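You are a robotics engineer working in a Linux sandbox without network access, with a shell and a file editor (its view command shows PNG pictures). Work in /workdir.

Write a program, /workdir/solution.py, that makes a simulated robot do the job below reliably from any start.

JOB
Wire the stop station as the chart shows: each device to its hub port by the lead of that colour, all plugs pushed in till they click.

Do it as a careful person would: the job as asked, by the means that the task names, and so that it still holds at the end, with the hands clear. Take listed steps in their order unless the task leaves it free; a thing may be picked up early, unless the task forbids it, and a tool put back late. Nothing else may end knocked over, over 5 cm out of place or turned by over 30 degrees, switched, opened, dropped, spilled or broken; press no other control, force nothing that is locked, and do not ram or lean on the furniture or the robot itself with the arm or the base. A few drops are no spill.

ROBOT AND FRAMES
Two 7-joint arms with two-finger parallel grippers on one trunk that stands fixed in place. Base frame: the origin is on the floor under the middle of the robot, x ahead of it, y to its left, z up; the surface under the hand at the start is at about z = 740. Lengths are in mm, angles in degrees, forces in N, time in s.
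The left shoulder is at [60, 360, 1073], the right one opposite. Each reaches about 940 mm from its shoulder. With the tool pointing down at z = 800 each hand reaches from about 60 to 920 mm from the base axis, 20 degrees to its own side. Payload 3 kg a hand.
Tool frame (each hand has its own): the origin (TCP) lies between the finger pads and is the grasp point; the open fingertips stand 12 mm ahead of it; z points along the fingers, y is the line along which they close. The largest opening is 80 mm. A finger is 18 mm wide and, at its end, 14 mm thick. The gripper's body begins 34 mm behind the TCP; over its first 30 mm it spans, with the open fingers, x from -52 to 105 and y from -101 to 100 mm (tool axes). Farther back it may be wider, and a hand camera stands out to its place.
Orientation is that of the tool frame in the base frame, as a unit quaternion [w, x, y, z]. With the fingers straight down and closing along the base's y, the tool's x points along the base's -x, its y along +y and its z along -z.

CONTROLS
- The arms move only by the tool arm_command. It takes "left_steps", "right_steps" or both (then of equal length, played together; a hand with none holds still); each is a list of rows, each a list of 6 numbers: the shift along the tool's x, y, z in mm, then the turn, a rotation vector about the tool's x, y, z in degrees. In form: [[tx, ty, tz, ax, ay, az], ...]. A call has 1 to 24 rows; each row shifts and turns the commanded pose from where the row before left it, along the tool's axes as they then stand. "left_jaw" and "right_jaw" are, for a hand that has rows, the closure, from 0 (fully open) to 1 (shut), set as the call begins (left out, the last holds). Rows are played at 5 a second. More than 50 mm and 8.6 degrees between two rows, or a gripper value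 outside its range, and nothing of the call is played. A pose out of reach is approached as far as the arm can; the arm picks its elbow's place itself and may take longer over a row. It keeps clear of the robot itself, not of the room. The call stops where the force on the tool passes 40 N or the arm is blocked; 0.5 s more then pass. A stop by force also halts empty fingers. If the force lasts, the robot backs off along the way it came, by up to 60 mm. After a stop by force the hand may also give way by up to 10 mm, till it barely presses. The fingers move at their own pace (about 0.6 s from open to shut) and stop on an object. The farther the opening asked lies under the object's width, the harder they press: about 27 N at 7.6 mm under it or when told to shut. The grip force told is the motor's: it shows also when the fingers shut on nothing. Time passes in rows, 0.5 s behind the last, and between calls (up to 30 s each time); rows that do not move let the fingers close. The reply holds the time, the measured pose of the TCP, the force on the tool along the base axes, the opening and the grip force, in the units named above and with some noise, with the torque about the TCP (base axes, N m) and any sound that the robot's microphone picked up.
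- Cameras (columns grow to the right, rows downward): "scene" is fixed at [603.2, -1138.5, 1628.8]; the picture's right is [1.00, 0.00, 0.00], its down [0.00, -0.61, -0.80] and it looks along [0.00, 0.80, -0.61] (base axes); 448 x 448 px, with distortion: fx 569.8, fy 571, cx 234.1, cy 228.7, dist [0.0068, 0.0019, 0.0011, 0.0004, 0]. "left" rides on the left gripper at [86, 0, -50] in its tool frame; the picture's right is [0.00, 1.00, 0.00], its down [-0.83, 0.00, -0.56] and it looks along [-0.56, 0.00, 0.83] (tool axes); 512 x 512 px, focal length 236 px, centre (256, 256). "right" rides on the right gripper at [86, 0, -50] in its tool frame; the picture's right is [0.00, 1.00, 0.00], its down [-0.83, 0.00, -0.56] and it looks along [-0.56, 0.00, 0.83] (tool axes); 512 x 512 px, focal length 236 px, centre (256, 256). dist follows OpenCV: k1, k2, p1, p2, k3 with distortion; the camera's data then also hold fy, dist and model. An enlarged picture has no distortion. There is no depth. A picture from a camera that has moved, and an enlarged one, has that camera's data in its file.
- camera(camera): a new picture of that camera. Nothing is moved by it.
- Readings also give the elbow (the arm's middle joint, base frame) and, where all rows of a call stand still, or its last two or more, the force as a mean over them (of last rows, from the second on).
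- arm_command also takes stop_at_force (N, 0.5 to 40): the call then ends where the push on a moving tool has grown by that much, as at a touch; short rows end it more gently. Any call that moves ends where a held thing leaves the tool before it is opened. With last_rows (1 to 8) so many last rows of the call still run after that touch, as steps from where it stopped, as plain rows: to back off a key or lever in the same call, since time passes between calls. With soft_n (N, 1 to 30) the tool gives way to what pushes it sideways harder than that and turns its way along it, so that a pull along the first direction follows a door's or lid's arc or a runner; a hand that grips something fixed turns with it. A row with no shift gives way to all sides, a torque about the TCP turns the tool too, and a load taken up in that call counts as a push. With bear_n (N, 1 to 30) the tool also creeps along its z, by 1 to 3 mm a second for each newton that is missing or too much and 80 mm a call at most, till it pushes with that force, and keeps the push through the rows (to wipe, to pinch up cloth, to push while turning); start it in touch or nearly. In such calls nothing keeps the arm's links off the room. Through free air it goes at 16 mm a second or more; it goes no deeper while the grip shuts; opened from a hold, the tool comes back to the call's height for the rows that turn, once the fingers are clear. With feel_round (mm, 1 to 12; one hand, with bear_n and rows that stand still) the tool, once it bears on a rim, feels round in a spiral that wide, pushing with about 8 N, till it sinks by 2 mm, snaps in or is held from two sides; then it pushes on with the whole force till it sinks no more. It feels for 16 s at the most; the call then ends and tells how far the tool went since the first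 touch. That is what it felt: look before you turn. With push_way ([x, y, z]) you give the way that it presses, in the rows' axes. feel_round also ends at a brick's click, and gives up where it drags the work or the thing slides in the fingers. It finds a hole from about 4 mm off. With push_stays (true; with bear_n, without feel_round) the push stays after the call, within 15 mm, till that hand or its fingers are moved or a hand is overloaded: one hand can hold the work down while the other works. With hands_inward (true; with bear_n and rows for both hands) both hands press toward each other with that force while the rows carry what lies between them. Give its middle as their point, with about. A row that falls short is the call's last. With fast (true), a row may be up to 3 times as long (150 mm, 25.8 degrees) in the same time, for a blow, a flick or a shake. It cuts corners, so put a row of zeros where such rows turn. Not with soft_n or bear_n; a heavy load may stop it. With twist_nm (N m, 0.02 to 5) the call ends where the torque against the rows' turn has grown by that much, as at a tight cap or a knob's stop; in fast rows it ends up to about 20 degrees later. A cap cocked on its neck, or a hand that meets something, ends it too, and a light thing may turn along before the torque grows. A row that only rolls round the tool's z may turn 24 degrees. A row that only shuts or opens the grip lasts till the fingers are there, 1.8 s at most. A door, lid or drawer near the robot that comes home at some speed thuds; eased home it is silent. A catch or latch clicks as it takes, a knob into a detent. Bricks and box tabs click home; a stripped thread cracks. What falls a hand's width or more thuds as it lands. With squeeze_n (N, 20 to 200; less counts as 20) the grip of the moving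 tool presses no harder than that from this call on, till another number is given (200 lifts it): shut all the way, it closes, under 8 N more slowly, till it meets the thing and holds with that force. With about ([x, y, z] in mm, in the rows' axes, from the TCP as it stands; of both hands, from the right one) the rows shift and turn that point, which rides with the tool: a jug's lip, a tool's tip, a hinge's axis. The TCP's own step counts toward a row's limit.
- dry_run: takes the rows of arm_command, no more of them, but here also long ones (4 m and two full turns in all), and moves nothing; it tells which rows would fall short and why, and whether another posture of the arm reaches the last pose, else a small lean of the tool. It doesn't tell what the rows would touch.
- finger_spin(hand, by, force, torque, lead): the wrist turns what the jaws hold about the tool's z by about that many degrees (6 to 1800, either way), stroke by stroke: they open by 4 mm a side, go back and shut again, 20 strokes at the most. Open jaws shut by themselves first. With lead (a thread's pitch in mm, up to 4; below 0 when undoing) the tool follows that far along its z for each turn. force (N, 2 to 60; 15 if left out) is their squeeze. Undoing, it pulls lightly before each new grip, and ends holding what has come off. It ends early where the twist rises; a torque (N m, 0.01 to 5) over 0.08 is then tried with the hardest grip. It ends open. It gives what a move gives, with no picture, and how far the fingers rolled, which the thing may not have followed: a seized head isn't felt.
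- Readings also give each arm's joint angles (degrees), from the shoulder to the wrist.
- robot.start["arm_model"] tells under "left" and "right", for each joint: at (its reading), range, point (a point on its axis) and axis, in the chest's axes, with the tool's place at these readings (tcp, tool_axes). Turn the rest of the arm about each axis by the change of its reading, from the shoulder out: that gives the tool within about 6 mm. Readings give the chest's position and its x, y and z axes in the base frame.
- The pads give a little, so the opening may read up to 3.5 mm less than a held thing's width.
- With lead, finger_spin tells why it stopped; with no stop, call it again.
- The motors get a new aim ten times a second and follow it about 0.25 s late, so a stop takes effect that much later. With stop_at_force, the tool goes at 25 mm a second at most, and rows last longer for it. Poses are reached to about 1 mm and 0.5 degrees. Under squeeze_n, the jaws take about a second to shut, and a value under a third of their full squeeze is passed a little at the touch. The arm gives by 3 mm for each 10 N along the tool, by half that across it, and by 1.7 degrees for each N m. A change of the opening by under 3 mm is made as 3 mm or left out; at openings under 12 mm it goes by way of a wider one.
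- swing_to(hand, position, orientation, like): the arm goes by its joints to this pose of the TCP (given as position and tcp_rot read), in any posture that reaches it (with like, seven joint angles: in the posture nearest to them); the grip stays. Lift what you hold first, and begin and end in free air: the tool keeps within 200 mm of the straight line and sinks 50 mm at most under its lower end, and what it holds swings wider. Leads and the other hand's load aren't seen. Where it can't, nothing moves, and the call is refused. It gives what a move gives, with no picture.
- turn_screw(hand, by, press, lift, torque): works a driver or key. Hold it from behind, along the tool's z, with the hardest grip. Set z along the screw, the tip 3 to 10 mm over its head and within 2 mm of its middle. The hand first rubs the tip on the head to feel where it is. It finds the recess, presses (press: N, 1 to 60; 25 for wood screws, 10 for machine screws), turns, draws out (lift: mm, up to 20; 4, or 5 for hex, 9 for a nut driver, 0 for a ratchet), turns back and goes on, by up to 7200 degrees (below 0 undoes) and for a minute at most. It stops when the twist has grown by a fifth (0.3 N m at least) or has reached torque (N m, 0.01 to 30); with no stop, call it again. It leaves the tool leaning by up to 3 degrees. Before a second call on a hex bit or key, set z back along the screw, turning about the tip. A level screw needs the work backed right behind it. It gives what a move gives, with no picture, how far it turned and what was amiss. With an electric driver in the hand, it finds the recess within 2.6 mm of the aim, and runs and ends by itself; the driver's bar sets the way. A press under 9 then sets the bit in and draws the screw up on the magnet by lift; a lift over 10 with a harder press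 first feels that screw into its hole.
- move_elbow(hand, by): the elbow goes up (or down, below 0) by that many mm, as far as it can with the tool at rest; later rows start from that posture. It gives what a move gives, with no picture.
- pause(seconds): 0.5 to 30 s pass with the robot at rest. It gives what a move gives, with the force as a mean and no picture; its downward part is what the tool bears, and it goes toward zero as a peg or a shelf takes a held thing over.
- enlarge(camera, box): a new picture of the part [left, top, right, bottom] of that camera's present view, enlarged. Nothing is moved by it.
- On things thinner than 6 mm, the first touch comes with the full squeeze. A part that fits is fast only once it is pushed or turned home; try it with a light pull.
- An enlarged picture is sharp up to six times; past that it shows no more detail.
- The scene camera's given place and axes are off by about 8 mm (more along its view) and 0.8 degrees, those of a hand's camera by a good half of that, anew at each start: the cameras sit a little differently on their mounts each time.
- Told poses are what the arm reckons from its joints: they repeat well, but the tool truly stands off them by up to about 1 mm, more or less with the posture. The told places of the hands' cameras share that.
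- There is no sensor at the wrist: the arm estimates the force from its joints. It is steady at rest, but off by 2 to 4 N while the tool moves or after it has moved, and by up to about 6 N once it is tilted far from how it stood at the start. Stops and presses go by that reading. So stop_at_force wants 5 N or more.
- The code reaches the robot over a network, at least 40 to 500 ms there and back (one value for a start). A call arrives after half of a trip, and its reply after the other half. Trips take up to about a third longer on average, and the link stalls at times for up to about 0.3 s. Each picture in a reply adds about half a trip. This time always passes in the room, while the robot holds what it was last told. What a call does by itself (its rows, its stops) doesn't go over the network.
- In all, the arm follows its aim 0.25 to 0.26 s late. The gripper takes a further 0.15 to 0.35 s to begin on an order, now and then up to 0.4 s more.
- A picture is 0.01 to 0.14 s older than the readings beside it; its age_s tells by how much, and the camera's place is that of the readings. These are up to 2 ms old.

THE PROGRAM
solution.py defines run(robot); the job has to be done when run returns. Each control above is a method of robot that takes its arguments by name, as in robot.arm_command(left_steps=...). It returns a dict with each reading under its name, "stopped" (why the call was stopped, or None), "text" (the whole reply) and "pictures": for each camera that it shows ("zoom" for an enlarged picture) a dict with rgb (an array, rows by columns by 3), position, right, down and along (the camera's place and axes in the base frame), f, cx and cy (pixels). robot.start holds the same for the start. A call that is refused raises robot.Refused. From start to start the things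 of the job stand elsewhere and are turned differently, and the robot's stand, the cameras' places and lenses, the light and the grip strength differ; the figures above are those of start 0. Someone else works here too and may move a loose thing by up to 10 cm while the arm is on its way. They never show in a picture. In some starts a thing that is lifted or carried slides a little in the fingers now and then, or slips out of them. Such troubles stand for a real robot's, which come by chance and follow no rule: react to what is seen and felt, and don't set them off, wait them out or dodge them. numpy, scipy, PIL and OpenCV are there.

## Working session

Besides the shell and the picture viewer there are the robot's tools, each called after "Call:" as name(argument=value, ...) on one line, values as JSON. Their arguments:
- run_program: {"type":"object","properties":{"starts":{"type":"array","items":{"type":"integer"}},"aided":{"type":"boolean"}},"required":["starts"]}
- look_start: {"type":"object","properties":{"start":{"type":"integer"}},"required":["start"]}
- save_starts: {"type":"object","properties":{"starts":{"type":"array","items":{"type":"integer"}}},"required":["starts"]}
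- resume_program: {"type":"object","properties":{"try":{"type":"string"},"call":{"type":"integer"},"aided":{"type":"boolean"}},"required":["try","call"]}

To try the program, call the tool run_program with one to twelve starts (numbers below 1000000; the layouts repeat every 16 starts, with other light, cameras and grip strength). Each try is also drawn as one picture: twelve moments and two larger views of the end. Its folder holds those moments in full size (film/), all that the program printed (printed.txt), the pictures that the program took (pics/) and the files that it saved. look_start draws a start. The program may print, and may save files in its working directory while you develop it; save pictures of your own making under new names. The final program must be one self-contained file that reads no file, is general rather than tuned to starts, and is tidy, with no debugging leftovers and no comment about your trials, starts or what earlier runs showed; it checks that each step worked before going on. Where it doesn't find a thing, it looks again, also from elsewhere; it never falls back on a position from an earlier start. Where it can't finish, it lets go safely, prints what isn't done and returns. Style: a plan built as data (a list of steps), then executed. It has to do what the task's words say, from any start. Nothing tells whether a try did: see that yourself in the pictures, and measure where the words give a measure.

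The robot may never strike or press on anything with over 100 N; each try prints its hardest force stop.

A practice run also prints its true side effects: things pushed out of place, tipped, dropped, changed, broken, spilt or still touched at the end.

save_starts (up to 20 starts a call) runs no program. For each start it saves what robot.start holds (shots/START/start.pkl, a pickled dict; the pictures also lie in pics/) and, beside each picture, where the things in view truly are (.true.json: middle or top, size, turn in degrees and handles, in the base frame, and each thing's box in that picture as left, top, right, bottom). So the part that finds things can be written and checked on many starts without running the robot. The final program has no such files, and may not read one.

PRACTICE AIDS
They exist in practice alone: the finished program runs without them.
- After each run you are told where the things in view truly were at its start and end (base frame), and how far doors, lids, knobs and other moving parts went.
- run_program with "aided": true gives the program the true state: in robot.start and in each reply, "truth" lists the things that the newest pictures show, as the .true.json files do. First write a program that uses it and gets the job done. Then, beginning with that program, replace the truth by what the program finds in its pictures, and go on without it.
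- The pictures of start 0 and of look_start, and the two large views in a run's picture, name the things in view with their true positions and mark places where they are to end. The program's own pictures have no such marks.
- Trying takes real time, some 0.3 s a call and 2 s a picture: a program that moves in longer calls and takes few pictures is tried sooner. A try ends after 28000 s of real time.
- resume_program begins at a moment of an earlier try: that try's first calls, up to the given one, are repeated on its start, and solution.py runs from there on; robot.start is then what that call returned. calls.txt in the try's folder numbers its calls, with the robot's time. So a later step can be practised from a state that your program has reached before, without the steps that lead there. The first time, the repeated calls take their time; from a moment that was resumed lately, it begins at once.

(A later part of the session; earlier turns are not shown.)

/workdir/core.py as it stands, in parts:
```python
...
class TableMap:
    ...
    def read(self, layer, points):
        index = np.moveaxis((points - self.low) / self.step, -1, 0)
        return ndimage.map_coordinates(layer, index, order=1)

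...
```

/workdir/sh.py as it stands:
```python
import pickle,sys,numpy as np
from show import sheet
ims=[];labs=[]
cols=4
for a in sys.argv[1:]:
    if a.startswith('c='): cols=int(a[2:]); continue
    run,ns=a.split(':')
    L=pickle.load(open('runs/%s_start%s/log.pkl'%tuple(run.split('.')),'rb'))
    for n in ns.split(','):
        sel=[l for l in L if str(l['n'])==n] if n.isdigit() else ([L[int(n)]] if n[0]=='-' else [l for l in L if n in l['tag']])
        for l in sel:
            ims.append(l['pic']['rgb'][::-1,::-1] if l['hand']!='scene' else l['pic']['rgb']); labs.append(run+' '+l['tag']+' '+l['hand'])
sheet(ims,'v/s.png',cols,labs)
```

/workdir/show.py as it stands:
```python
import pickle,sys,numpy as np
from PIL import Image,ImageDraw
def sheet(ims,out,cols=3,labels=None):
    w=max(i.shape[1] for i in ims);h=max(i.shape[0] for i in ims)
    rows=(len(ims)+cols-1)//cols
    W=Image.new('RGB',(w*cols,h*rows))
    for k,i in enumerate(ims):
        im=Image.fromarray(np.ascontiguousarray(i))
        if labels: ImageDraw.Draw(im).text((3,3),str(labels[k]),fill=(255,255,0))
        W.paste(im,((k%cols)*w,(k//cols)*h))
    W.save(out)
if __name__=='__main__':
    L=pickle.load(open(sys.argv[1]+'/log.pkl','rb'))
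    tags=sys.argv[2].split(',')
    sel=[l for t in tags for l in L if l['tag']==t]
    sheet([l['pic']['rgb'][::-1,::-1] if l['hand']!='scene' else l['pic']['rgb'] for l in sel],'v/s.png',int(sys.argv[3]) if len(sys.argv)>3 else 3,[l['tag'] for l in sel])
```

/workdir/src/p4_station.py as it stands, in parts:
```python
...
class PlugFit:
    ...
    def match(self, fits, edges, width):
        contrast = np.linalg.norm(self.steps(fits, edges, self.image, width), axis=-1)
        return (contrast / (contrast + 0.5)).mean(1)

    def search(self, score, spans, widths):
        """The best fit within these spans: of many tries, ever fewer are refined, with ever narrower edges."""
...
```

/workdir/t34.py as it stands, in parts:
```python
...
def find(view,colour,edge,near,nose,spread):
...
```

```bash
cd /workdir && python3 sh.py c=3 035.66:43,51,62,70,78,79 && ls runs/035_start66/film | head -20
```

```text
00_0s.png
01_39s.png
02_77s.png
03_120s.png
04_188s.png
05_272s.png
06_457s.png
07_647s.png
08_852s.png
09_1003s.png
10_1177s.png
11_1331s.png
```

View /workdir/v/s.png

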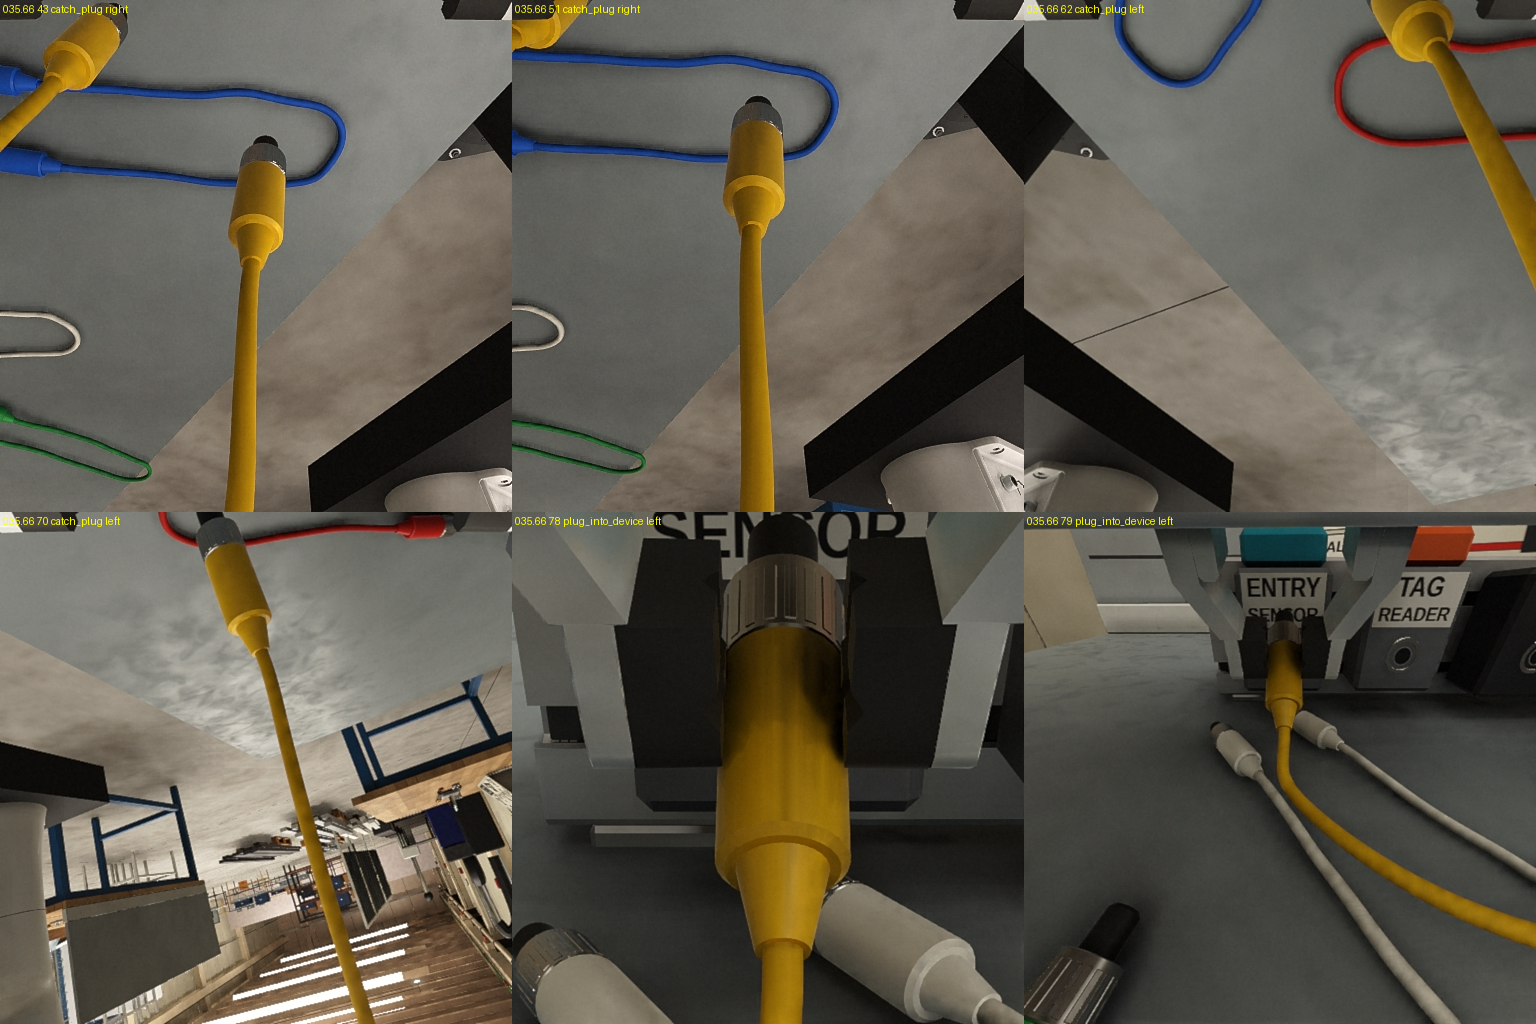

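```bash
cd /workdir && tr_() { awk -v a=$2 -v b=$3 '/^[0-9]+ /{n=$1} n>=a && n<=b' runs/$1/trace.txt | grep -v 'enlarge\|FIT\|camera' | cut -c1-${4:-170}; }; declare -f tr_ > tr.sh; tr_ 035_start61 36 142
```

```text
36 t 57.5 r [514.1, -186.5, 1000.4] F [-0.8, 0.3, -1.0] w 3.5   
37 t 62.5 r [575.1, 0.1, 1051.2] F [0.0, 0.3, -1.7] w 3.5   
  # catch_plug
38 t 66.3 l [592.7, 110.8, 882.9] F [1.1, 3.3, 2.1] w 80.0   
40 t 75.8 l [564.0, 58.7, 884.0] F [0.2, 1.8, 1.9] w 80.0   
  #  HANG left red [ 1.3  3.  -8. ] 4 err [-0.1  1.8 -2.9] 0
  #  HANG left red [ 1.3  2.  -8. ] 4 err [-0.4  1.6 -2.9] 0
44 t 81.9 l [557.7, 50.6, 872.7] F [0.8, 1.9, 3.7] w 80.0   
  #  HANG left red [ 0.3 -2.2  2.9] 4 err [-0.3  0.8 -3. ] 0
  #  HANG left red [ 0.3 -3.2  2.9] 4 err [-0.5  2.1 -3. ] 0
  #  HANG left red [ 0.3 -3.2  2.9] 4 err [-0.3  2.5 -2.3] 0
50 t 91.6 l [535.9, 10.0, 873.4] F [1.3, 0.9, 0.9] w 80.0   
51 t 93.0 l [535.4, 10.0, 873.4] F [0.3, 0.7, 2.3] w 13.7  held [  6.5  -0.8 -11.3] tilt 4  
  # put_cord_down
52 t 96.6 r [534.9, -154.3, 844.8] F [0.9, -0.5, 0.3] w 3.5   
53 t 99.0 r [534.9, -154.6, 844.7] F [0.8, -1.7, 0.1] w 80.0   
54 t 104.2 r [484.2, -420.0, 999.7] F [-1.6, 0.2, 1.2] w 80.0   
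  # hoist
55 t 109.0 l [550.7, 34.7, 1199.3] F [1.7, -0.6, 1.7] w 13.3  held [  8.5  -0.1 -12.5] tilt 49  
56 t 113.4 l [597.5, -0.6, 1249.0] F [-0.1, -0.2, 1.1] w 13.3  held [  9.5  -0.4 -11. ] tilt 140  
  # catch_plug
57 t 117.2 r [593.3, -110.0, 884.0] F [0.8, 1.8, -3.8] w 80.0   
59 t 126.7 r [563.3, -58.7, 884.7] F [0.0, -1.6, -4.1] w 80.0   
  #  HANG right red [ 56.3 -22.  -38. ] 3 err [ 0.2  2.9 14.9] 22
  #  HANG right red [ 56.3 -22.  -38. ] 3 err [ 0.2  1.5 17.4] 23
63 t 134.2 r [599.7, -68.9, 864.8] F [-0.4, -1.0, -4.4] w 80.0  stopped in row 5 (right hand): the arm was blocked (hand on something outside); the commanded pose is now 
  # TROUBLE catch_plug stopped in row 5 (right hand): the arm was blocked (hand on something outside); the commanded pose is now the measured one 
  # keep_one_hold
66 t 135.4 r [599.6, -68.8, 864.8] F [-0.2, -1.0, -4.3] w 80.0   
67 t 137.6 r [628.3, -132.1, 866.5] F [1.8, -0.5, -4.1] w 80.0   
68 t 142.0 r [485.7, -420.0, 1000.5] F [-1.4, 0.1, 1.3] w 80.0   
  # pull_out
  # start_afresh
  # clear_hands
  # choose_lead
  # take_lead
  # hoist
69 t 144.6 l [571.4, -51.5, 1249.1] F [1.2, 0.3, 1.8] w 13.3  held [ 10.1  -1.2 -10.1] tilt 140  
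  # catch_plug
70 t 148.7 r [593.0, -110.4, 884.6] F [1.8, 1.0, -1.5] w 80.0   
72 t 158.3 r [564.0, -58.8, 884.3] F [-0.9, 0.1, -2.5] w 80.0   
  #  HANG right red [ 19.3 -58.  -38. ] 3 err [ 2.3 -1.  30.2] 13
  #  HANG right red [ 19.3 -58.  -38. ] 3 err [ 2.3 -1.3 30.5] 13
76 t 164.9 r [578.5, -106.9, 873.0] F [3.8, -0.2, -0.9] w 80.0   
  #  HANG right red [ -2.3   1.2 -30.3] 3 err [-0.5 -0.4  2. ] 0
  #  HANG right red [ -2.3   1.2 -30.3] 3 err [-0.8 -0.3  2. ] 1
  #  HANG right red [ -2.3   1.2 -30.3] 3 err [-0.6 -0.8  2.4] 1
82 t 174.9 r [553.1, -65.2, 847.3] F [1.2, 0.1, -0.1] w 80.0   
83 t 176.6 r [553.3, -65.4, 847.7] F [0.7, 0.7, -1.3] w 14.0  held [10.9 -0.2 -8.8] tilt 4  
  # put_cord_down
  # hoist
  # catch_plug
  # carry_to_rail
84 t 180.0 l [606.7, 139.8, 1070.9] F [0.4, -2.8, 1.2] w 13.3  held [ 10.3  -0.8 -10.9] tilt 140  
85 t 190.4 l [645.8, 134.5, 934.4] F [-0.2, -0.8, 1.8] w 13.3  held [ 10.2  -0.5 -10.4] tilt 140  
85 t 190.4 r [652.1, -134.7, 859.9] F [-1.0, -0.6, -0.5] w 14.0  held [11.9 -0.2 -9. ] tilt 94  
86 t 195.1 l [674.4, 130.4, 836.7] F [-0.7, -0.4, 1.9] w 13.3  held [10.6 -0.3 -9.8] tilt 141  
86 t 195.1 r [684.4, -130.3, 838.4] F [-1.1, -0.1, -1.1] w 14.0  held [11.6  0.4 -8.5] tilt 94  
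  #  HOLD [18.2  0.4  0.9 -3.6 -2.3] 69.859955
  # plug_into_device
88 t 197.3 r [684.3, -129.7, 800.1] F [-2.1, -3.5, 0.2] w 14.0  held [11.7  0.7 -8.1] tilt 94  
  #  HOLD [ 8.9  0.4 -8.1  4.3 -1.5] 68.790924
90 t 199.5 r [700.2, -130.1, 793.6] F [0.4, -1.3, -0.7] w 14.0  held [11.5 -0.2 -8.7] tilt 90  
91 t 203.8 r [716.0, -130.4, 794.4] F [-2.4, -1.0, 0.7] w 14.0  held [11.9  0.4 -8.2] tilt 90 stopped in row 4 (right hand): it sank and bears again, or is held from two 
  # [15.9 -0.   1.1]
92 t 205.0 r [716.0, -130.5, 794.3] F [-1.5, -1.5, 0.6] w 25.7   
93 t 206.5 r [699.8, -130.2, 861.4] F [-1.3, -3.1, -2.4] w 25.7   
94 t 208.9 r [484.4, -303.5, 1000.7] F [-0.4, -0.1, -1.3] w 25.7   
  # plug_into_hub
95 t 209.9 l [684.6, 116.0, 832.9] F [-1.4, 0.4, 0.7] w 13.3  held [11.4 -1.  -9.9] tilt 141  
96 t 211.1 l [685.2, 116.7, 800.9] F [2.2, -0.6, 1.3] w 13.3  held [10.8 -0.6 -9.9] tilt 141  
  #  HOLD [17.5 -0.1  0.3 -3.9 -2.6] 69.089294
98 t 213.7 l [691.1, 114.9, 783.2] F [-2.6, 0.3, 3.3] w 13.3  held [10.3 -0.4 -9.9] tilt 139  
99 t 221.8 l [721.1, 115.0, 783.9] F [-3.6, -0.4, 4.5] w 13.3  held [ 12.5  -0.6 -10.4] tilt 168 stopped in row 4 (left hand): it sank and bears again, or is held from tw
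  # [29.5 -0.4  0.8]
100 t 223.5 l [697.8, 114.9, 785.1] F [1.7, -0.4, 5.8] w 13.3  held [ 12.7  -0.6 -10.7] tilt 168  
101 t 224.5 l [675.6, 115.6, 789.0] F [-0.6, -1.2, 1.6] w 13.3  held [ 12.7  -1.1 -10.8] tilt 169  
  #  HOLD [10.7 -0.4  1.1 -3.7 -0.9] 66.22063
103 t 226.8 l [698.3, 116.1, 783.3] F [-0.4, -0.1, 5.1] w 13.3  held [ 11.9  -1.4 -11.2] tilt 159  
104 t 245.5 l [722.8, 112.9, 791.2] F [-7.4, 2.6, 2.2] w 13.3  held [ 14.6  -0.7 -10.2] tilt 174  
  # [24.4 -3.5  8.6]
105 t 247.1 l [699.9, 113.7, 791.2] F [-0.2, -0.3, 0.9] w 13.3  held [ 14.4  -1.5 -10.2] tilt 174  
106 t 248.1 l [684.1, 116.9, 790.3] F [-0.5, 1.9, 2.0] w 13.3  held [ 14.1  -1.2 -10.5] tilt 178  
  #  HOLD [23.2  0.2  0.  -4.2  0.4] 64.07462
108 t 250.5 l [685.4, 114.6, 781.6] F [-0.5, -0.6, 6.4] w 12.9  held [ 13.7  -1.4 -10.1] tilt 175  
109 t 256.4 l [721.4, 113.9, 781.6] F [-1.6, 2.4, 5.8] w 12.9  held [ 13.8  -1.6 -10.6] tilt 177 stopped in row 4 (left hand): it sank and bears again, or is held from tw
  # [35.  -2.1  2.5]
110 t 258.0 l [697.6, 113.6, 780.2] F [1.3, 1.4, 4.7] w 12.9  held [15.8 -1.3 -9.6] tilt 166  
  # TROUBLE plug_into_hub the red plug does not click in 
  # keep_one_hold
113 t 259.7 l [676.5, 113.8, 779.6] F [1.2, 1.8, 0.7] w 0.0  stopped in row 5 (left hand): the held thing left the tool; the commanded pose is now the measured one 
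114 t 263.5 l [484.3, 420.1, 1000.1] F [0.9, 0.7, 1.0] w 0.0   
  # pull_out
115 t 265.9 r [699.0, -129.3, 862.3] F [-1.1, -0.5, -0.2] w 25.7   
116 t 267.3 r [713.3, -130.6, 811.3] F [0.5, -0.7, 1.1] w 25.7   
117 t 269.5 r [713.2, -130.1, 794.6] F [-1.5, -0.4, 0.7] w 25.7   
118 t 270.8 r [713.5, -130.5, 794.4] F [-0.9, -0.4, -0.1] w 13.7  held [14.4  0.4 -7.9] tilt 90  
119 t 273.6 r [680.2, -130.6, 794.5] F [1.3, -2.7, -0.6] w 13.7  held [13.7  0.5 -8.1] tilt 90  pop
  # start_afresh
  # clear_hands
  # choose_lead
  # take_lead
  # hoist
120 t 279.0 r [593.2, -130.2, 1178.7] F [0.8, -0.2, -2.2] w 13.7  held [14.7  0.1 -8.2] tilt 90  
121 t 280.0 r [593.1, -130.2, 1198.8] F [0.2, -1.9, -0.3] w 13.7  held [13.8  0.2 -8.4] tilt 90  
122 t 284.4 r [518.6, 65.6, 1248.9] F [-1.7, -2.1, 0.0] w 13.7  held [14.5 -0.9 -7.9] tilt 96  
  # catch_plug
123 t 289.0 l [592.9, 111.9, 883.3] F [0.6, 2.2, 2.9] w 80.0   
125 t 298.4 l [563.9, 58.5, 883.8] F [1.8, 1.8, 2.1] w 80.0   
  #  HANG left red [-14.7  -4.   23. ] 66 err [-0.6  3.1 -2.9] -1
  #  HANG left red [-14.7  -4.   23. ] 66 err [-0.9  3.1 -2.8] 0
129 t 305.3 l [538.6, 47.8, 901.3] F [2.0, 0.5, 2.7] w 80.0   
  #  HANG left red [ 0.7 -3.1  2.8] 66 err [-0.6  1.5 -3.8] -1
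  #  HANG left red [ 0.7 -3.1  2.8] 66 err [-0.7  1.1 -4.2] -1
  #  HANG left red [ 0.7 -3.1  2.8] 66 err [-0.7  0.9 -4.3] -1
135 t 314.7 l [517.0, 6.7, 899.8] F [0.9, 1.7, 3.4] w 80.0   
136 t 316.1 l [516.8, 7.1, 900.0] F [2.2, 2.1, 2.7] w 13.7  held [ 15.5  -3.7 -17.5] tilt 43  
  # put_cord_down
  # hoist
  # catch_plug
  # carry_to_rail
137 t 320.3 r [606.1, -139.8, 1070.7] F [-1.9, 0.4, 1.8] w 13.7  held [13.9  0.8 -7.7] tilt 96  
138 t 332.5 l [641.4, 135.5, 872.7] F [-0.4, 0.4, 2.3] w 6.2   
138 t 332.5 r [647.4, -134.8, 949.5] F [-0.4, 0.2, 1.2] w 13.7  held [13.6  0.8 -7.5] tilt 96  
139 t 337.8 l [675.1, 130.3, 836.1] F [1.4, -1.1, 1.3] w 6.2   
139 t 337.8 r [684.8, -128.8, 837.6] F [-1.7, -0.3, 0.4] w 13.7  held [14.2  0.8 -7.6] tilt 96  
  # TROUBLE carry_to_rail the red lead has slipped out 
  # keep_one_hold
142 t 339.8 l [649.6, 130.3, 836.7] F [-0.1, -0.5, 0.1] w 6.2   
```

```bash
cd /workdir && cat > t40.py <<'E'
import glob,re,sys
out=[]
for d in sorted(glob.glob('runs/%s_start*'%sys.argv[1])):
    L=open(d+'/trace.txt').read().split('\n'); tail=None
    for i,l in enumerate(L):
        if l.startswith('  #  WAY'): tail=int(l.split()[7])
        if l.startswith('  # put_cord_down') and re.match(r'\d+ t',L[i+1]):
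            before=L[i-1]; j=i+1
            while j<len(L) and not L[j].startswith('  # catch_plug') and 'TROUBLE' not in L[j]: j+=1
            after=L[j-1]; h=[m for m in L[j:j+12] if 'HANG' in m]
            g=lambda m: m[m.find('held'):].strip()
            out.append((tail,d[5:],before.split()[0],before.split()[3],g(before),'->',g(after),h and h[0][9:50], 'THUD' if any('thud' in m for m in L[i:j]) else ''))
for o in sorted(out): print(*o)
E
python3 t40.py '03[345]' | cut -c1-170
```

```text
-140 034_start56 123 l held [ 8.1 -1.2 -5.8] tilt 3 -> held [10.5  0.7 -6.3] tilt 91  right red [ 32.7 -14.    9. ] 7 err [-0. 
-140 034_start56 264 r held [11.5  0.  -8.4] tilt 3 -> held [11.2 -0.1 -8.4] tilt 91  left yellow [34.7  4.  -1. ] 4 err [-1.4 
-140 034_start58 125 r held [ 9.2  0.5 -8. ] tilt 5 -> held [ 9.3  0.1 -8.1] tilt 92  left blue [36.5 11.   3. ] 14 err [1.3 3 
-140 034_start58 265 r held [ 9.2  0.2 -6.8] tilt 3 -> held [ 9.  -0.5 -7.8] tilt 90  left green [52.5 -4.   1. ] 5 err [2.6 1 
-140 034_start61 213 r held [11.1 -0.1 -4.9] tilt 3 -> t [] 
-140 034_start63 121 r held [ -4.4   0.5 -11.7] tilt 4 -> held [ -4.1   0.1 -11.9] tilt 112  left white [ 55.9   1.  -18. ] 3 err [ 1 
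-140 034_start63 309 l held [ 9.2  0.8 -6.3] tilt 3 -> held [ 8.9  0.  -6.5] tilt 91  right yellow [37.9 -5.  -2. ] 4 err [-1. 
-140 034_start66 126 r held [11.   0.3 -8.3] tilt 4 -> held [11.1 -0.8 -8.5] tilt 92  left blue [32.6 16.  10. ] 7 err [ 0.1   
-140 034_start66 259 r held [ 9.2  0.2 -6.8] tilt 3 -> held [ 9.2 -0.6 -8. ] tilt 90  left green [29.6 13.   7. ] 9 err [-0.1  
-140 034_start68 121 l held [ 8.6  0.1 -9.2] tilt 5 -> held [ 9.1 -0.1 -9.3] tilt 91  right white [ 31.1 -14.    2. ] 12 err [ 
-140 034_start68 256 l held [10.3  0.6 -9.5] tilt 3 -> held [ 11.7   0.4 -10.9] tilt 91  right yellow [34.1 -9.  -2. ] 4 err [-1. 
-140 034_start71 128 l held [11.  -0.  -8.9] tilt 4 -> held [10.7 -0.6 -9.6] tilt 91  right white [34.2 -4.  -1. ] 2 err [-1.2 
-140 034_start71 264 l held [ 11.   -0.2 -10.4] tilt 2 -> held [ 10.5   0.2 -10.1] tilt 91  right yellow [33.2 -7.  -2. ] 4 err [-1. 
-140 034_start73 120 r held [ 8.2  0.8 -6.6] tilt 3 -> held [ 9.  -0.5 -7.4] tilt 91  left blue [31.5 16.  12. ] 9 err [ 0.2   
-140 034_start76 124 r held [10.1  0.3 -7.8] tilt 3 -> held [10.6  0.3 -5.9] tilt 92  left blue [29.4 32.   4. ] 4 err [ 6.7 - 
-140 034_start76 263 r held [ 9.8  0.4 -6.6] tilt 3 -> held [11.1 -0.3 -6.7] tilt 91  left green [33.4 15.  11. ] 18 err [-0.4 
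-140 034_start78 119 r held [ 9.4 -0.3 -8. ] tilt 12 -> held [ 9.7  0.1 -7.8] tilt 92  left white [61.3  7.  -2. ] 7 err [-2.6  
-140 034_start78 260 l held [10.5 -0.2 -8.2] tilt 4 -> held [10.6  0.1 -8.9] tilt 91  right red [54.3 -4.   4. ] 2 err [-2.9 - 
-110 034_start73 259 r held [ 9.1  0.5 -6.5] tilt 3 -> held [ 9.5 -0.8 -6.2] tilt 90  left green [35.5  4.   0. ] 5 err [0.4 0 
-60 035_start61 681 l held [ 1.9 -0.1 -3.3] tilt 65 -> held [ 3.6 -1.2 -2.9] tilt 138  right red [ -9.7 -40.   40. ] 14 err [-1 
30 033_start52 286 l held [ 9.6 -0.3 -9.5] tilt 2 -> held [ 9.5  0.3 -9.7] tilt 91  right yellow [  8.6 -24.   -1. ] 18 err  
30 033_start54 206 l held [ 9.6  0.1 -9.8] tilt 1 -> held [ 9.8  0.3 -9.8] tilt 91  right yellow [ 33.9 -26.   -5. ] 11 err  
30 033_start55 277 l held [ 9.2 -0.4 -9.9] tilt 2 -> held [  9.1  -0.3 -10.2] tilt 91  right yellow [ -3.7 -29.    2. ] 24 err  
30 033_start59 107 l held [ 9.9 -0.9 -9.4] tilt 1 -> held [10.2 -0.3 -9.8] tilt 91  right red [31.1 -7.   0. ] 13 err [-1.   
30 033_start60 118 l held [ 7.5  0.4 -8.7] tilt 2 -> held [ 7.7 -0.3 -8.7] tilt 91  right blue [26. -5.  5.] 11 err [-0.7 -0 
30 033_start62 261 l held [ 8.6  0.3 -7.5] tilt 1 -> held [ 8.8 -0.7 -6.6] tilt 90  right yellow [ 18.7 -14.   -1. ] 10 err  
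30 034_start61 378 l held [ 7.9 -1.2 -6.9] tilt 5 -> held [ 8.9 -1.3 -5.7] tilt 91  right blue [29.8 -9.   3. ] 10 err [-2.5 
40 033_start53 253 l held [ 9.4 -0.3 -9.5] tilt 1 -> held [  8.9   0.6 -10. ] tilt 91  right red [ 26.2 -15.    0. ] 16 err [ 0 
40 033_start54 95 r held [ 9.8 -0.4 -8.2] tilt 2 -> held [ 9.7  0.  -8.1] tilt 91  left white [27.9  7.  -1. ] 12 err [0.7  
50 033_start50 139 l held [ 9.4  0.3 -7.5] tilt 3 -> held [ 9.4  0.2 -8.1] tilt 90  right blue [ 17.7 -34.    5. ] 19 err [- 
50 033_start55 147 r held [11.2 -0.4 -9.7] tilt 6 -> held [11.7 -0.5 -9.4] tilt 91  left white [-5.7  7.  -1. ] 17 err [-3.  
50 033_start57 239 r held [ 8.6  0.3 -7.1] tilt 0 -> held [ 8.   1.  -6.5] tilt 90  left white [30.4 19.   0. ] 18 err [-0.2 
50 033_start59 224 r held [ 8.4 -0.3 -8.4] tilt 3 -> held [ 8.7  0.7 -7.6] tilt 90  left green [41.1 11.  -1. ] 12 err [1.9  
50 035_start71 585 l held [ 11.4  -0.  -10.3] tilt 3 -> held [ 10.7   0.3 -10.7] tilt 91  right yellow [ 38.2 -15.   -5. ] 16 err  
60 033_start51 277 l held [ 8.5 -0.1 -7.3] tilt 3 -> held [ 9.4  0.3 -8.6] tilt 91  right red [ 37.9 -20.    3. ] 12 err [ 1 
60 033_start54 271 l held [10.1  0.1 -6.2] tilt 1 -> held [ 9.8  0.1 -6. ] tilt 91  right red [ 30.9 -24.    3. ] 13 err [-2 
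60 033_start59 300 r held [10.  -0.1 -8.3] tilt 0 -> held [10.1  0.1 -7.7] tilt 95  left yellow [20.1 25.  -4. ] 14 err [-7. 
60 033_start60 296 r held [ 9.2  0.1 -7.8] tilt 1 -> held [ 9.4  0.2 -7.7] tilt 91  left white [-11.  51.  -2.] 17 err [-2.4 
60 035_start61 597 l held [  5.9  -1.  -10.2] tilt 3 -> held [ 7.4 -0.8 -9.6] tilt 91  right yellow [-16.7 -28.   -5. ] 13 err  
90 033_start48 246 l held [10.  -0.1 -8.4] tilt 2 -> held [10.6  0.1 -8.7] tilt 91  right yellow [ 33.4 -18.   -6. ] 6 err [ 
90 034_start58 57 r held [ 8.8 -0.1 -9.8] tilt 3 -> held [  8.5   0.1 -10.1] tilt 90  left white [28.5 15.  -6. ] 6 err [0.8 0 
100 033_start51 215 l held [ 9.1 -0.6 -7.8] tilt 3 -> held [ 9.4  0.7 -8.1] tilt 94  right yellow [ 26.9 -14.   -6. ] 5 err [ 
100 034_start61 309 l held [ 8.2 -0.8 -8.9] tilt 4 -> held [ 9.2 -1.4 -7.6] tilt 92  right yellow [ 30.8 -17.   -5. ] 5 err [ 
110 034_start58 339 r held [11.1  0.  -8.8] tilt 5 -> held [11.  -0.3 -8.4] tilt 91  left yellow [45.5 -8.  -3. ] 14 err [1.  
110 034_start78 336 l held [10.4 -0.5 -7. ] tilt 3 -> held [10.7 -0.  -6.5] tilt 91  right green [ 36.3 -23.   -7. ] 5 err [- 
110 035_start61 344 r held [11.3  0.1 -7.7] tilt 3 -> held [11.8  0.3 -7.2] tilt 92  left blue [32.3 16.   1. ] 5 err [ 0.4   
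110 035_start61 516 l held [ 6.9 -1.2 -5.1] tilt 52 -> held [ 7. -1. -4.] tilt 116  right red [ 65.3 -49.   11. ] 10 err [-6 
140 033_start50 278 r held [10.5 -0.3 -9.1] tilt 1 -> held [10.1 -0.2 -7.7] tilt 112  left white [ 39.7  19.  -26. ] 9 err [-0 THUD
140 034_start56 197 l held [ 8.4 -0.7 -6.1] tilt 5 -> held [10.   1.  -6.8] tilt 90  right white [ 30.7 -21.   -3. ] 4 err [0 THUD
140 034_start56 333 r held [10.3 -0.4 -7. ] tilt 4 -> held [ 9.5 -0.4 -6.8] tilt 91  left green [34.7 20.  -5. ] 7 err [-3.4  
140 034_start56 53 l held [ 7.1 -1.  -5.3] tilt 3 -> held [ 9.1  0.8 -6.2] tilt 90  right blue [ 27.7 -15.    6. ] 7 err [-0 
140 034_start58 194 l held [ 11.1   0.2 -12.1] tilt 2 -> held [ 11.4  -0.6 -12. ] tilt 91  right red [ 20.5 -14.   -8. ] 1 err [-1. 
140 034_start61 137 r held [11.6  0.5 -5. ] tilt 3 -> held [11.9 -0.6 -4.2] tilt 91  left white [ 8.8 35.   2. ] 4 err [-1.8  
140 034_start61 51 r held [12.2 -0.1 -6.3] tilt 4 -> held [12.8  0.  -6.1] tilt 91  left red [41.8 13.   6. ] 12 err [4.4 8. 
140 034_start63 241 r held [10.4 -0.2 -7.4] tilt 3 -> held [10.4  0.2 -7.4] tilt 91  left green [34.9 20.  -5. ] 4 err [0.3 0 
140 034_start63 376 l held [ 8.9  0.6 -7.6] tilt 3 -> held [ 9.   0.4 -8.4] tilt 90  right red [ 34.9 -18.   -2. ] 2 err [-1. 
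140 034_start63 53 r held [ 9.6  0.  -7.4] tilt 4 -> held [10.  -0.1 -7. ] tilt 91  left blue [28.9 19.   1. ] 5 err [0.2 0. 
140 034_start66 191 r held [11.4  0.1 -8. ] tilt 5 -> held [11.7 -1.  -9.3] tilt 92  left red [35.6 20.  -2. ] 3 err [0.2 1.5 
140 034_start66 55 r held [12.3 -0.3 -8.1] tilt 3 -> held [12.1 -1.  -8.9] tilt 92  left yellow [35.6 19.  -6. ] 3 err [0.1  
140 034_start68 189 r held [ 8.8  0.5 -7.9] tilt 3 -> held [ 9.1 -0.7 -8.5] tilt 91  left red [31.1 20.  -2. ] 10 err [1.  2. 
140 034_start68 332 r held [ 9.3  0.7 -7.3] tilt 3 -> held [ 9.5  0.  -8.1] tilt 90  left green [30.1 17.   0. ] 3 err [-0.   
140 034_start68 53 r held [ 9.3 -0.2 -7.7] tilt 3 -> held [10.4 -0.3 -7.9] tilt 90  left blue [30.1 19.   2. ] 3 err [0.6 1. 
140 034_start71 196 r held [ 9.4 -0.1 -7.9] tilt 3 -> held [ 9.6 -0.7 -8.1] tilt 91  left green [28.2 19.  -3. ] 4 err [1.6 0 
140 034_start71 331 l held [10.6  0.5 -9.6] tilt 3 -> held [ 10.6   0.3 -10.1] tilt 91  right red [ 29.2 -20.   -1. ] 5 err [-1. 
140 034_start71 55 r held [10.8 -0.4 -8.8] tilt 3 -> held [10.9 -0.4 -8.8] tilt 90  left blue [34.2 18.  -3. ] 4 err [1.2 1. 
140 034_start73 187 l held [ 9.8 -0.  -8.6] tilt 4 -> held [ 9.5  0.3 -8.7] tilt 91  right red [ 33.5 -17.   -1. ] 4 err [-1. 
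140 034_start73 325 l held [ 9.2  0.3 -9. ] tilt 3 -> held [ 11.8   0.4 -10.6] tilt 92  right white [ 41.5 -24.   -7. ] 3 err [  
140 034_start73 51 l held [ 9.2 -0.6 -9.6] tilt 4 -> held [ 9.8 -0.2 -9.2] tilt 91  right yellow [ 32.5 -18.   -5. ] 4 err [ 
140 034_start76 195 l held [ 8.  -0.3 -9.5] tilt 3 -> held [  8.9   0.1 -11. ] tilt 91  right red [ 34.4 -17.   -3. ] 11 err [-1 
140 034_start76 340 r held [10.2  0.5 -7.2] tilt 3 -> held [10.6  0.2 -5.7] tilt 92  left white [56.4 33.   1. ] 8 err [-1.7  
140 034_start76 55 r held [12.1  0.4 -7.9] tilt 3 -> held [12.5  0.3 -7.5] tilt 92  left yellow [32.4 20.  -4. ] 3 err [ 0.1 
140 034_start78 190 l held [11.   0.1 -7.9] tilt 4 -> held [11.1  0.6 -8.9] tilt 91  right yellow [ 43.3 -30.   -8. ] 4 err [ 
140 034_start78 51 r held [ 9.5 -0.4 -7.5] tilt 4 -> held [ 9.6 -0.5 -6.9] tilt 91  left blue [28.3 21.   2. ] 6 err [-0.3 - 
150 035_start56 379 r held [ 9.6  0.1 -7.4] tilt 3 -> held [10.4  0.2 -7.2] tilt 93  left green [33.4 16.  -5. ] 15 err [-1.  
150 035_start71 462 r held [ 9.3 -0.2 -7.1] tilt 5 -> held [ 8.8 -0.5 -7. ] tilt 90  left white [28.2 18.  -4. ] 3 err [0.9 0 
160 035_start66 336 r held [ 9.7  0.  -8.3] tilt 3 -> held [ 9.6 -0.4 -9.2] tilt 90  left green [32.6 19.  -8. ] 1 err [0.1 1 
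170 035_start56 160 l held [ 7.6 -0.5 -9.7] tilt 2 -> held [  9.2   1.1 -11.7] tilt 92  right red [ 39.4 -16.  -12. ] 3 err [-0. 
170 035_start56 302 r held [11.3  0.2 -9.4] tilt 2 -> held [10.8  0.2 -9.3] tilt 92  left yellow [ 31.4  34.  -10. ] 7 err [- 
170 035_start66 172 l held [ 8.4  0.1 -9.4] tilt 2 -> held [ 8.6 -0.2 -9.6] tilt 90  right red [ 39.6 -19.   -7. ] 8 err [ 0. 
170 035_start71 285 l held [ 11.4  -0.4 -10.7] tilt 1 -> held [ 11.3  -0.5 -10.5] tilt 91  right red [  9.2 -42.   -9. ] 5 err [-1. 
170 035_start71 367 l held [10.7 -0.1 -9.5] tilt 19 -> held [10.7 -0.5 -9.1] tilt 92  right blue [ 17.2 -45.    6. ] 40 err [- 
190 035_start61 226 r held [11.4  0.2 -9.7] tilt 41 -> held [12.3 -0.5 -8.9] tilt 104  left red [-52.7  56.   18. ] 19 err [ 67 
200 035_start56 232 l held [ 7.9 -0.7 -7.4] tilt 4 -> held [ 8.8  1.  -7.7] tilt 95  right white [ 41.4 -24.  -17. ] 2 err [- 
200 035_start56 51 r held [ 9.7 -0.2 -7.6] tilt 5 -> held [ 8.6 -0.3 -2.9] tilt 125  left blue [ 48.4  33.  -21. ] 3 err [-1. 
200 035_start61 51 l held [  6.5  -0.8 -11.3] tilt 4 -> held [  9.5  -0.4 -11. ] tilt 140  right red [ 56.3 -22.  -38. ] 3 err [ 0. 
200 035_start66 238 r held [12.   0.1 -8.4] tilt 4 -> held [11.1 -0.9 -6.8] tilt 141  left blue [ 57.6  27.  -34. ] 2 err [-0. 
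200 035_start66 404 r held [ 9.3  0.4 -8.2] tilt 4 -> held [ 9.4 -1.  -6.4] tilt 115  left white [ 47.6  30.  -26. ] 3 err [-1 
200 035_start66 53 r held [11.7  0.2 -7.2] tilt 4 -> held [12.1 -1.  -5.2] tilt 111  left yellow [ 51.6  26.  -23. ] 4 err [- 
200 035_start71 51 l held [ 10.8  -0.1 -10.4] tilt 5 -> held [10.8  0.1 -8.9] tilt 131  right blue [ 52.2 -29.  -33. ] 4 err [-1 
```

```bash
cd /workdir && cat > t41.py <<'E'
import glob,re,sys,numpy as np
G={}
for d in sorted(glob.glob('runs/%s_start*'%sys.argv[1])):
    L=open(d+'/trace.txt').read().split('\n'); tail=None; k=0; fail=0; first=False
    for i,l in enumerate(L):
        if l.startswith('  #  WAY'): tail=int(l.split()[7]); k=0; fail=0
        if 'TROUBLE' in l: fail+=1
        if l.startswith('  # catch_plug'): first=True
        if first and 'HANG' in l:
            first=False; k+=1
            v=np.array(re.search(r'\[(.*?)\]',l).group(1).split(),float); side=1 if 'left' in l else -1
            v[1]*=side
            key='retry' if fail else 'plug' if tail==0 else 'second' if k>1 else 'cord+' if tail>0 else 'cord-'
            G.setdefault(key,[]).append([*v,float(l.split(']')[1].split()[0])])
np.set_printoptions(precision=0,suppress=True)
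for k,v in G.items(): print(k,len(v)); print(np.percentile(v,[0,5,50,95,100],axis=0).T)
E
python3 t41.py '03[2345]'
```

```text
plug 44
[[-29. -28.  -2.   9.  32.]
 [-34. -16.  -2.  33.  39.]
 [ -2.  -1.   2.   8.  12.]
 [  1.   1.   4.   7.  25.]]
cord+ 70
[[-10.  -7.  15.  42.  46.]
 [-22. -10.  -0.  12.  26.]
 [-20. -11.   1.  21.  47.]
 [  1.   2.   4.   7.  65.]]
second 87
[[-53.  -0.  33.  56.  65.]
 [ -8.   4.  18.  39.  56.]
 [-38. -25.  -2.  11.  40.]
 [  1.   2.   6.  18.  40.]]
retry 25
[[-45. -41. -11.  19.  61.]
 [-13. -10.  10.  57.  71.]
 [-38. -19.  12.  26.  31.]
 [  3.   3.  28.  66.  66.]]
cord- 20
[[-43. -43. -36. -18.   8.]
 [-12.  -4.   0.   4.  32.]
 [ -7.  -6.  -4.  16.  49.]
 [  2.   2.   3.  16.  67.]]
```

```bash
cd /workdir && . ./tr.sh; tr_ 035_start61 308 321 200; echo ......; tr_ 035_start61 394 411; echo .....; tr_ 035_start61 465 496 200 | grep '#'; echo ....; tr_ 035_start61 646 651 | grep '#'; tr_ 035_start61 841 850
```

```text
308 t 707.2 l [524.9, 287.4, 990.3] F [0.3, -0.3, 1.3] w 80.0   
  #  yellow 21.8 cord right -0.9 tail 100 at [ 410. -145.] 17 plug(532,-99,20 deg,0.95)
  #  green 4.8 cord left -8.6 tail 200 at [530. 428.] -140 plug(713,357,-9 deg,0.92)
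  #  red 1.4 cord right -4.0 tail 130 at [ 407. -187.] 31 plug(479,-63,99 deg,0.92)
  #  blue -0.4 take left 1.9 tail 0 at [704. 134.] -13 plug(713,131,-13 deg,0.89)
  #  white 2.3 take left 0.9 tail 0 at [680. 303.] 28 plug(688,307,35 deg,0.95)
  #  WAY green cord left -8.6 tail 200 at [530. 428.] -140 plug(713,357,-9 deg,0.92) 
      yellow ['plug(532,-99,20 deg,0.95)31', 'plug(514,-74,7 deg,0.84)26'] buried 7
      green ['plug(713,357,-9 deg,0.92)44', 'plug(720,408,-9 deg,0.92)44'] buried 0
      red ['plug(538,-231,80 deg,0.96)4', 'plug(479,-63,99 deg,0.92)44'] buried 0
      blue ['plug(722,172,-20 deg,0.91)44', 'plug(713,131,-13 deg,0.89)39'] buried 7
      white ['plug(688,307,35 deg,0.95)44', 'plug(713,251,30 deg,0.95)44'] buried 2
  # take_lead
309 t 715.7 l [530.2, 428.4, 881.0] F [2.7, -2.4, 0.3] w 20.3   
309 t 715.7 r [484.7, -419.5, 999.8] F [0.8, 0.2, -2.1] w 80.0   
310 t 716.7 l [529.3, 428.6, 838.4] F [1.5, -1.5, 1.6] w 20.3   
310 t 716.7 r [484.6, -419.6, 999.8] F [-0.1, -0.8, -1.4] w 80.0   
312 t 718.5 l [531.1, 426.6, 770.3] F [0.7, -0.9, 3.2] w 20.3   
313 t 720.8 l [530.8, 426.4, 753.8] F [1.4, -1.0, 0.7] w 20.3   
314 t 722.2 l [530.7, 426.4, 753.9] F [1.1, -0.9, 0.9] w 3.5   
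  # hoist
315 t 725.8 l [530.3, 426.0, 1000.6] F [2.2, -1.7, 0.7] w 3.5   
316 t 731.2 l [562.4, 124.3, 1035.9] F [1.0, -0.4, 0.8] w 3.1   
317 t 734.3 l [575.1, -0.1, 1049.5] F [1.4, -1.9, 1.0] w 2.7   
  # catch_plug
318 t 736.6 r [535.0, -278.0, 946.9] F [0.3, -1.9, -1.5] w 80.0  stopped in row 8 (left hand): the held thing left the tool; the commanded pose is now the measured one 
  # TROUBLE catch_plug stopped in row 8 (left hand): the held thing left the tool; the commanded pose is now the measured one 
  # keep_one_hold
  # pull_out
  # start_afresh
  # clear_hands
  # choose_lead
321 t 739.3 l [504.8, 237.6, 1040.2] F [2.5, -0.9, 1.2] w 80.0   
321 t 739.3 r [504.0, -201.6, 1040.2] F [-0.2, -1.3, -0.8] w 80.0   
......
394 t 915.0 l [503.3, 222.5, 753.8] F [0.8, 0.2, 0.2] w 3.5   
  # hoist
395 t 918.6 l [502.9, 221.9, 1000.9] F [-0.3, -2.6, 0.5] w 3.5   
396 t 923.2 l [576.6, 0.1, 1050.0] F [1.1, -1.8, 0.5] w 3.5   
  # catch_plug
397 t 927.0 r [594.3, -110.9, 883.8] F [0.5, -1.4, -3.6] w 80.0   
399 t 936.5 r [563.8, -59.2, 884.8] F [-0.5, -1.0, -3.0] w 80.0   
  #  HANG right white [ 13.3   0.  -20. ] 2 err [-2.7  0.4  2.8] 0
  #  HANG right white [  7.3   0.  -19. ] 3 err [0.9 0.1 1.8] 0
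403 t 941.9 r [566.0, -45.3, 866.4] F [1.6, 0.2, -3.4] w 80.0   
  #  HANG right white [-1.1 -1.2 -1.8] 3 err [-1.8  0.7  1. ] 1
  #  HANG right white [-1.1 -1.2 -1.8] 3 err [-1.4  0.9  1.3] 0
  #  HANG right white [-1.1 -1.2 -1.8] 3 err [-1.4  1.   1.1] 0
409 t 951.5 r [541.8, -8.4, 866.4] F [1.3, 0.1, -3.0] w 80.0  stopped in row 5 (left hand): the held thing left the tool; the commanded pose is now the measured one 
  # TROUBLE catch_plug stopped in row 5 (left hand): the held thing left the tool; the commanded pose is now the measured one 
  # keep_one_hold
.....
  #  yellow 15.3 cord right 3.5 tail 40 at [445. -82.] 7 plug(514,-74,7 deg,0.83)
  #  green 3.9 None
  #  red 4.9 take right 0.9 tail 0 at [ 537. -239.] 80 plug(538,-230,80 deg,0.94)
  #  WAY red take right 0.9 tail 0 at [ 537. -239.] 80 plug(538,-230,80 deg,0.94) 
  # take_lead
  #  plug(538,-230,80 deg,0.94) plug(537,-234,80 deg,0.82)
  # TROUBLE take_lead the red lead does not lie as it did 
  # keep_one_hold
  # pull_out
  # start_afresh
  # clear_hands
  # choose_lead
  #  yellow 15.3 cord right 3.5 tail 40 at [446. -82.] 9 plug(515,-74,9 deg,0.79)
  #  green 3.9 take right 3.3 tail 0 at [571.  12.] 173 plug(562,13,159 deg,0.89)
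  #  red 4.9 take right 0.4 tail 0 at [ 537. -240.] 80 plug(538,-231,80 deg,0.92)
  #  WAY red take right 0.4 tail 0 at [ 537. -240.] 80 plug(538,-231,80 deg,0.92) 
  # take_lead
  #  plug(538,-231,80 deg,0.92) plug(537,-234,79 deg,0.82)
  # TROUBLE take_lead the red lead does not lie as it did 
  # keep_one_hold
  # pull_out
  # start_afresh
  # clear_hands
  # choose_lead
  #  yellow 15.3 cord right 3.4 tail 30 at [455. -82.] 7 plug(515,-75,7 deg,0.84)
  #  green 3.9 None
  #  red 4.9 take right 1.1 tail 0 at [ 537. -240.] 80 plug(539,-231,80 deg,0.95)
  #  WAY red take right 1.1 tail 0 at [ 537. -240.] 80 plug(539,-231,80 deg,0.95) 
  # take_lead
  #  plug(539,-231,80 deg,0.95) plug(537,-233,79 deg,0.83)
  # TROUBLE take_lead the red lead does not lie as it did 
  # keep_one_hold
  # pull_out
  # start_afresh
  # clear_hands
  # choose_lead
  #  yellow 15.3 cord right 3.5 tail 40 at [445. -82.] 7 plug(515,-75,7 deg,0.84)
  #  green 3.9 None
  #  red 4.9 take right 0.8 tail 0 at [ 537. -239.] 80 plug(539,-230,80 deg,0.94)
  #  WAY red cord right 4.1 tail 110 at [ 426. -177.] 28 plug(479,-62,99 deg,0.93) 
  # take_lead
....
  #  green -2.1 take right 3.3 tail 0 at [570.  12.] 173 plug(562,13,159 deg,0.89)
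  #  red 2.1 cord right 3.4 tail -30 at [528.  64.] 65 plug(526,6,-82 deg,0.82)
  #  WAY green take right 3.3 tail 0 at [570.  12.] 173 plug(562,13,159 deg,0.89) 
  # take_lead
  #  plug(562,13,159 deg,0.89) plug(559,13,162 deg,0.73)
  # TROUBLE take_lead the green lead does not lie as it did 
  # keep_one_hold
841 t 1920.4 r [503.9, -202.7, 1039.6] F [-0.4, -0.3, -2.2] w 80.0   
  #  green 12.0 take right 2.2 tail 0 at [570.  15.] 168 plug(561,17,168 deg,0.89)
  #  WAY green take right 2.2 tail 0 at [570.  15.] 168 plug(561,17,168 deg,0.89) 
      green ['plug(561,17,168 deg,0.89)34', 'plug(717,178,103 deg,0.89)18'] buried 13
  # take_lead
842 t 1926.9 l [486.6, 405.3, 1005.1] F [4.0, -1.2, 0.6] w 80.0   
842 t 1926.9 r [572.9, -17.9, 903.0] F [-1.1, -1.2, -0.3] w 29.6   
843 t 1928.9 l [483.9, 432.0, 1000.0] F [2.6, -2.0, -0.4] w 80.0   
843 t 1928.9 r [583.7, 12.9, 834.9] F [1.0, -1.0, -0.6] w 29.6   
  #  plug(561,17,168 deg,0.89) plug(560,17,170 deg,0.81)
845 t 1930.9 r [569.7, 15.4, 773.7] F [0.4, -0.5, -0.9] w 29.6   
846 t 1933.1 r [569.3, 15.8, 755.7] F [0.5, -1.1, -0.7] w 29.6   
847 t 1934.4 r [569.4, 15.7, 755.7] F [0.6, -1.2, -0.6] w 14.0  held [10.7 -0.5 -8.7] tilt 90  
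  # hoist
848 t 1936.5 r [579.2, 13.7, 856.3] F [0.5, -0.2, -2.4] w 0.0  stopped in row 8 (right hand): the held thing left the tool; the commanded pose is now the measured one 
  # TROUBLE hoist stopped in row 8 (right hand): the held thing left the tool; the commanded pose is now the measured one 
  # keep_one_hold
```

```bash
cd /workdir && grep -n 'camera' runs/035_start61/trace.txt | awk -F: '{print $2}' | awk '($1>=462 && $1<=490)||($1>=644&&$1<=651)||($1>=305 && $1<=320)' | tr '\n' ';'; python3 sh.py c=3 035.61:465,467,477,646,649,319
```

```text
306 camera left;307 camera right;311 camera left;319 camera left;320 camera right;463 camera left;464 camera right;467 camera right;468 camera left;469 camera right;474 camera left;475 camera right;477 camera right;478 camera left;479 camera right;484 camera left;485 camera right;487 camera right;488 camera left;489 camera right;644 camera left;645 camera right;649 camera right;650 camera left;651 camera right;
```

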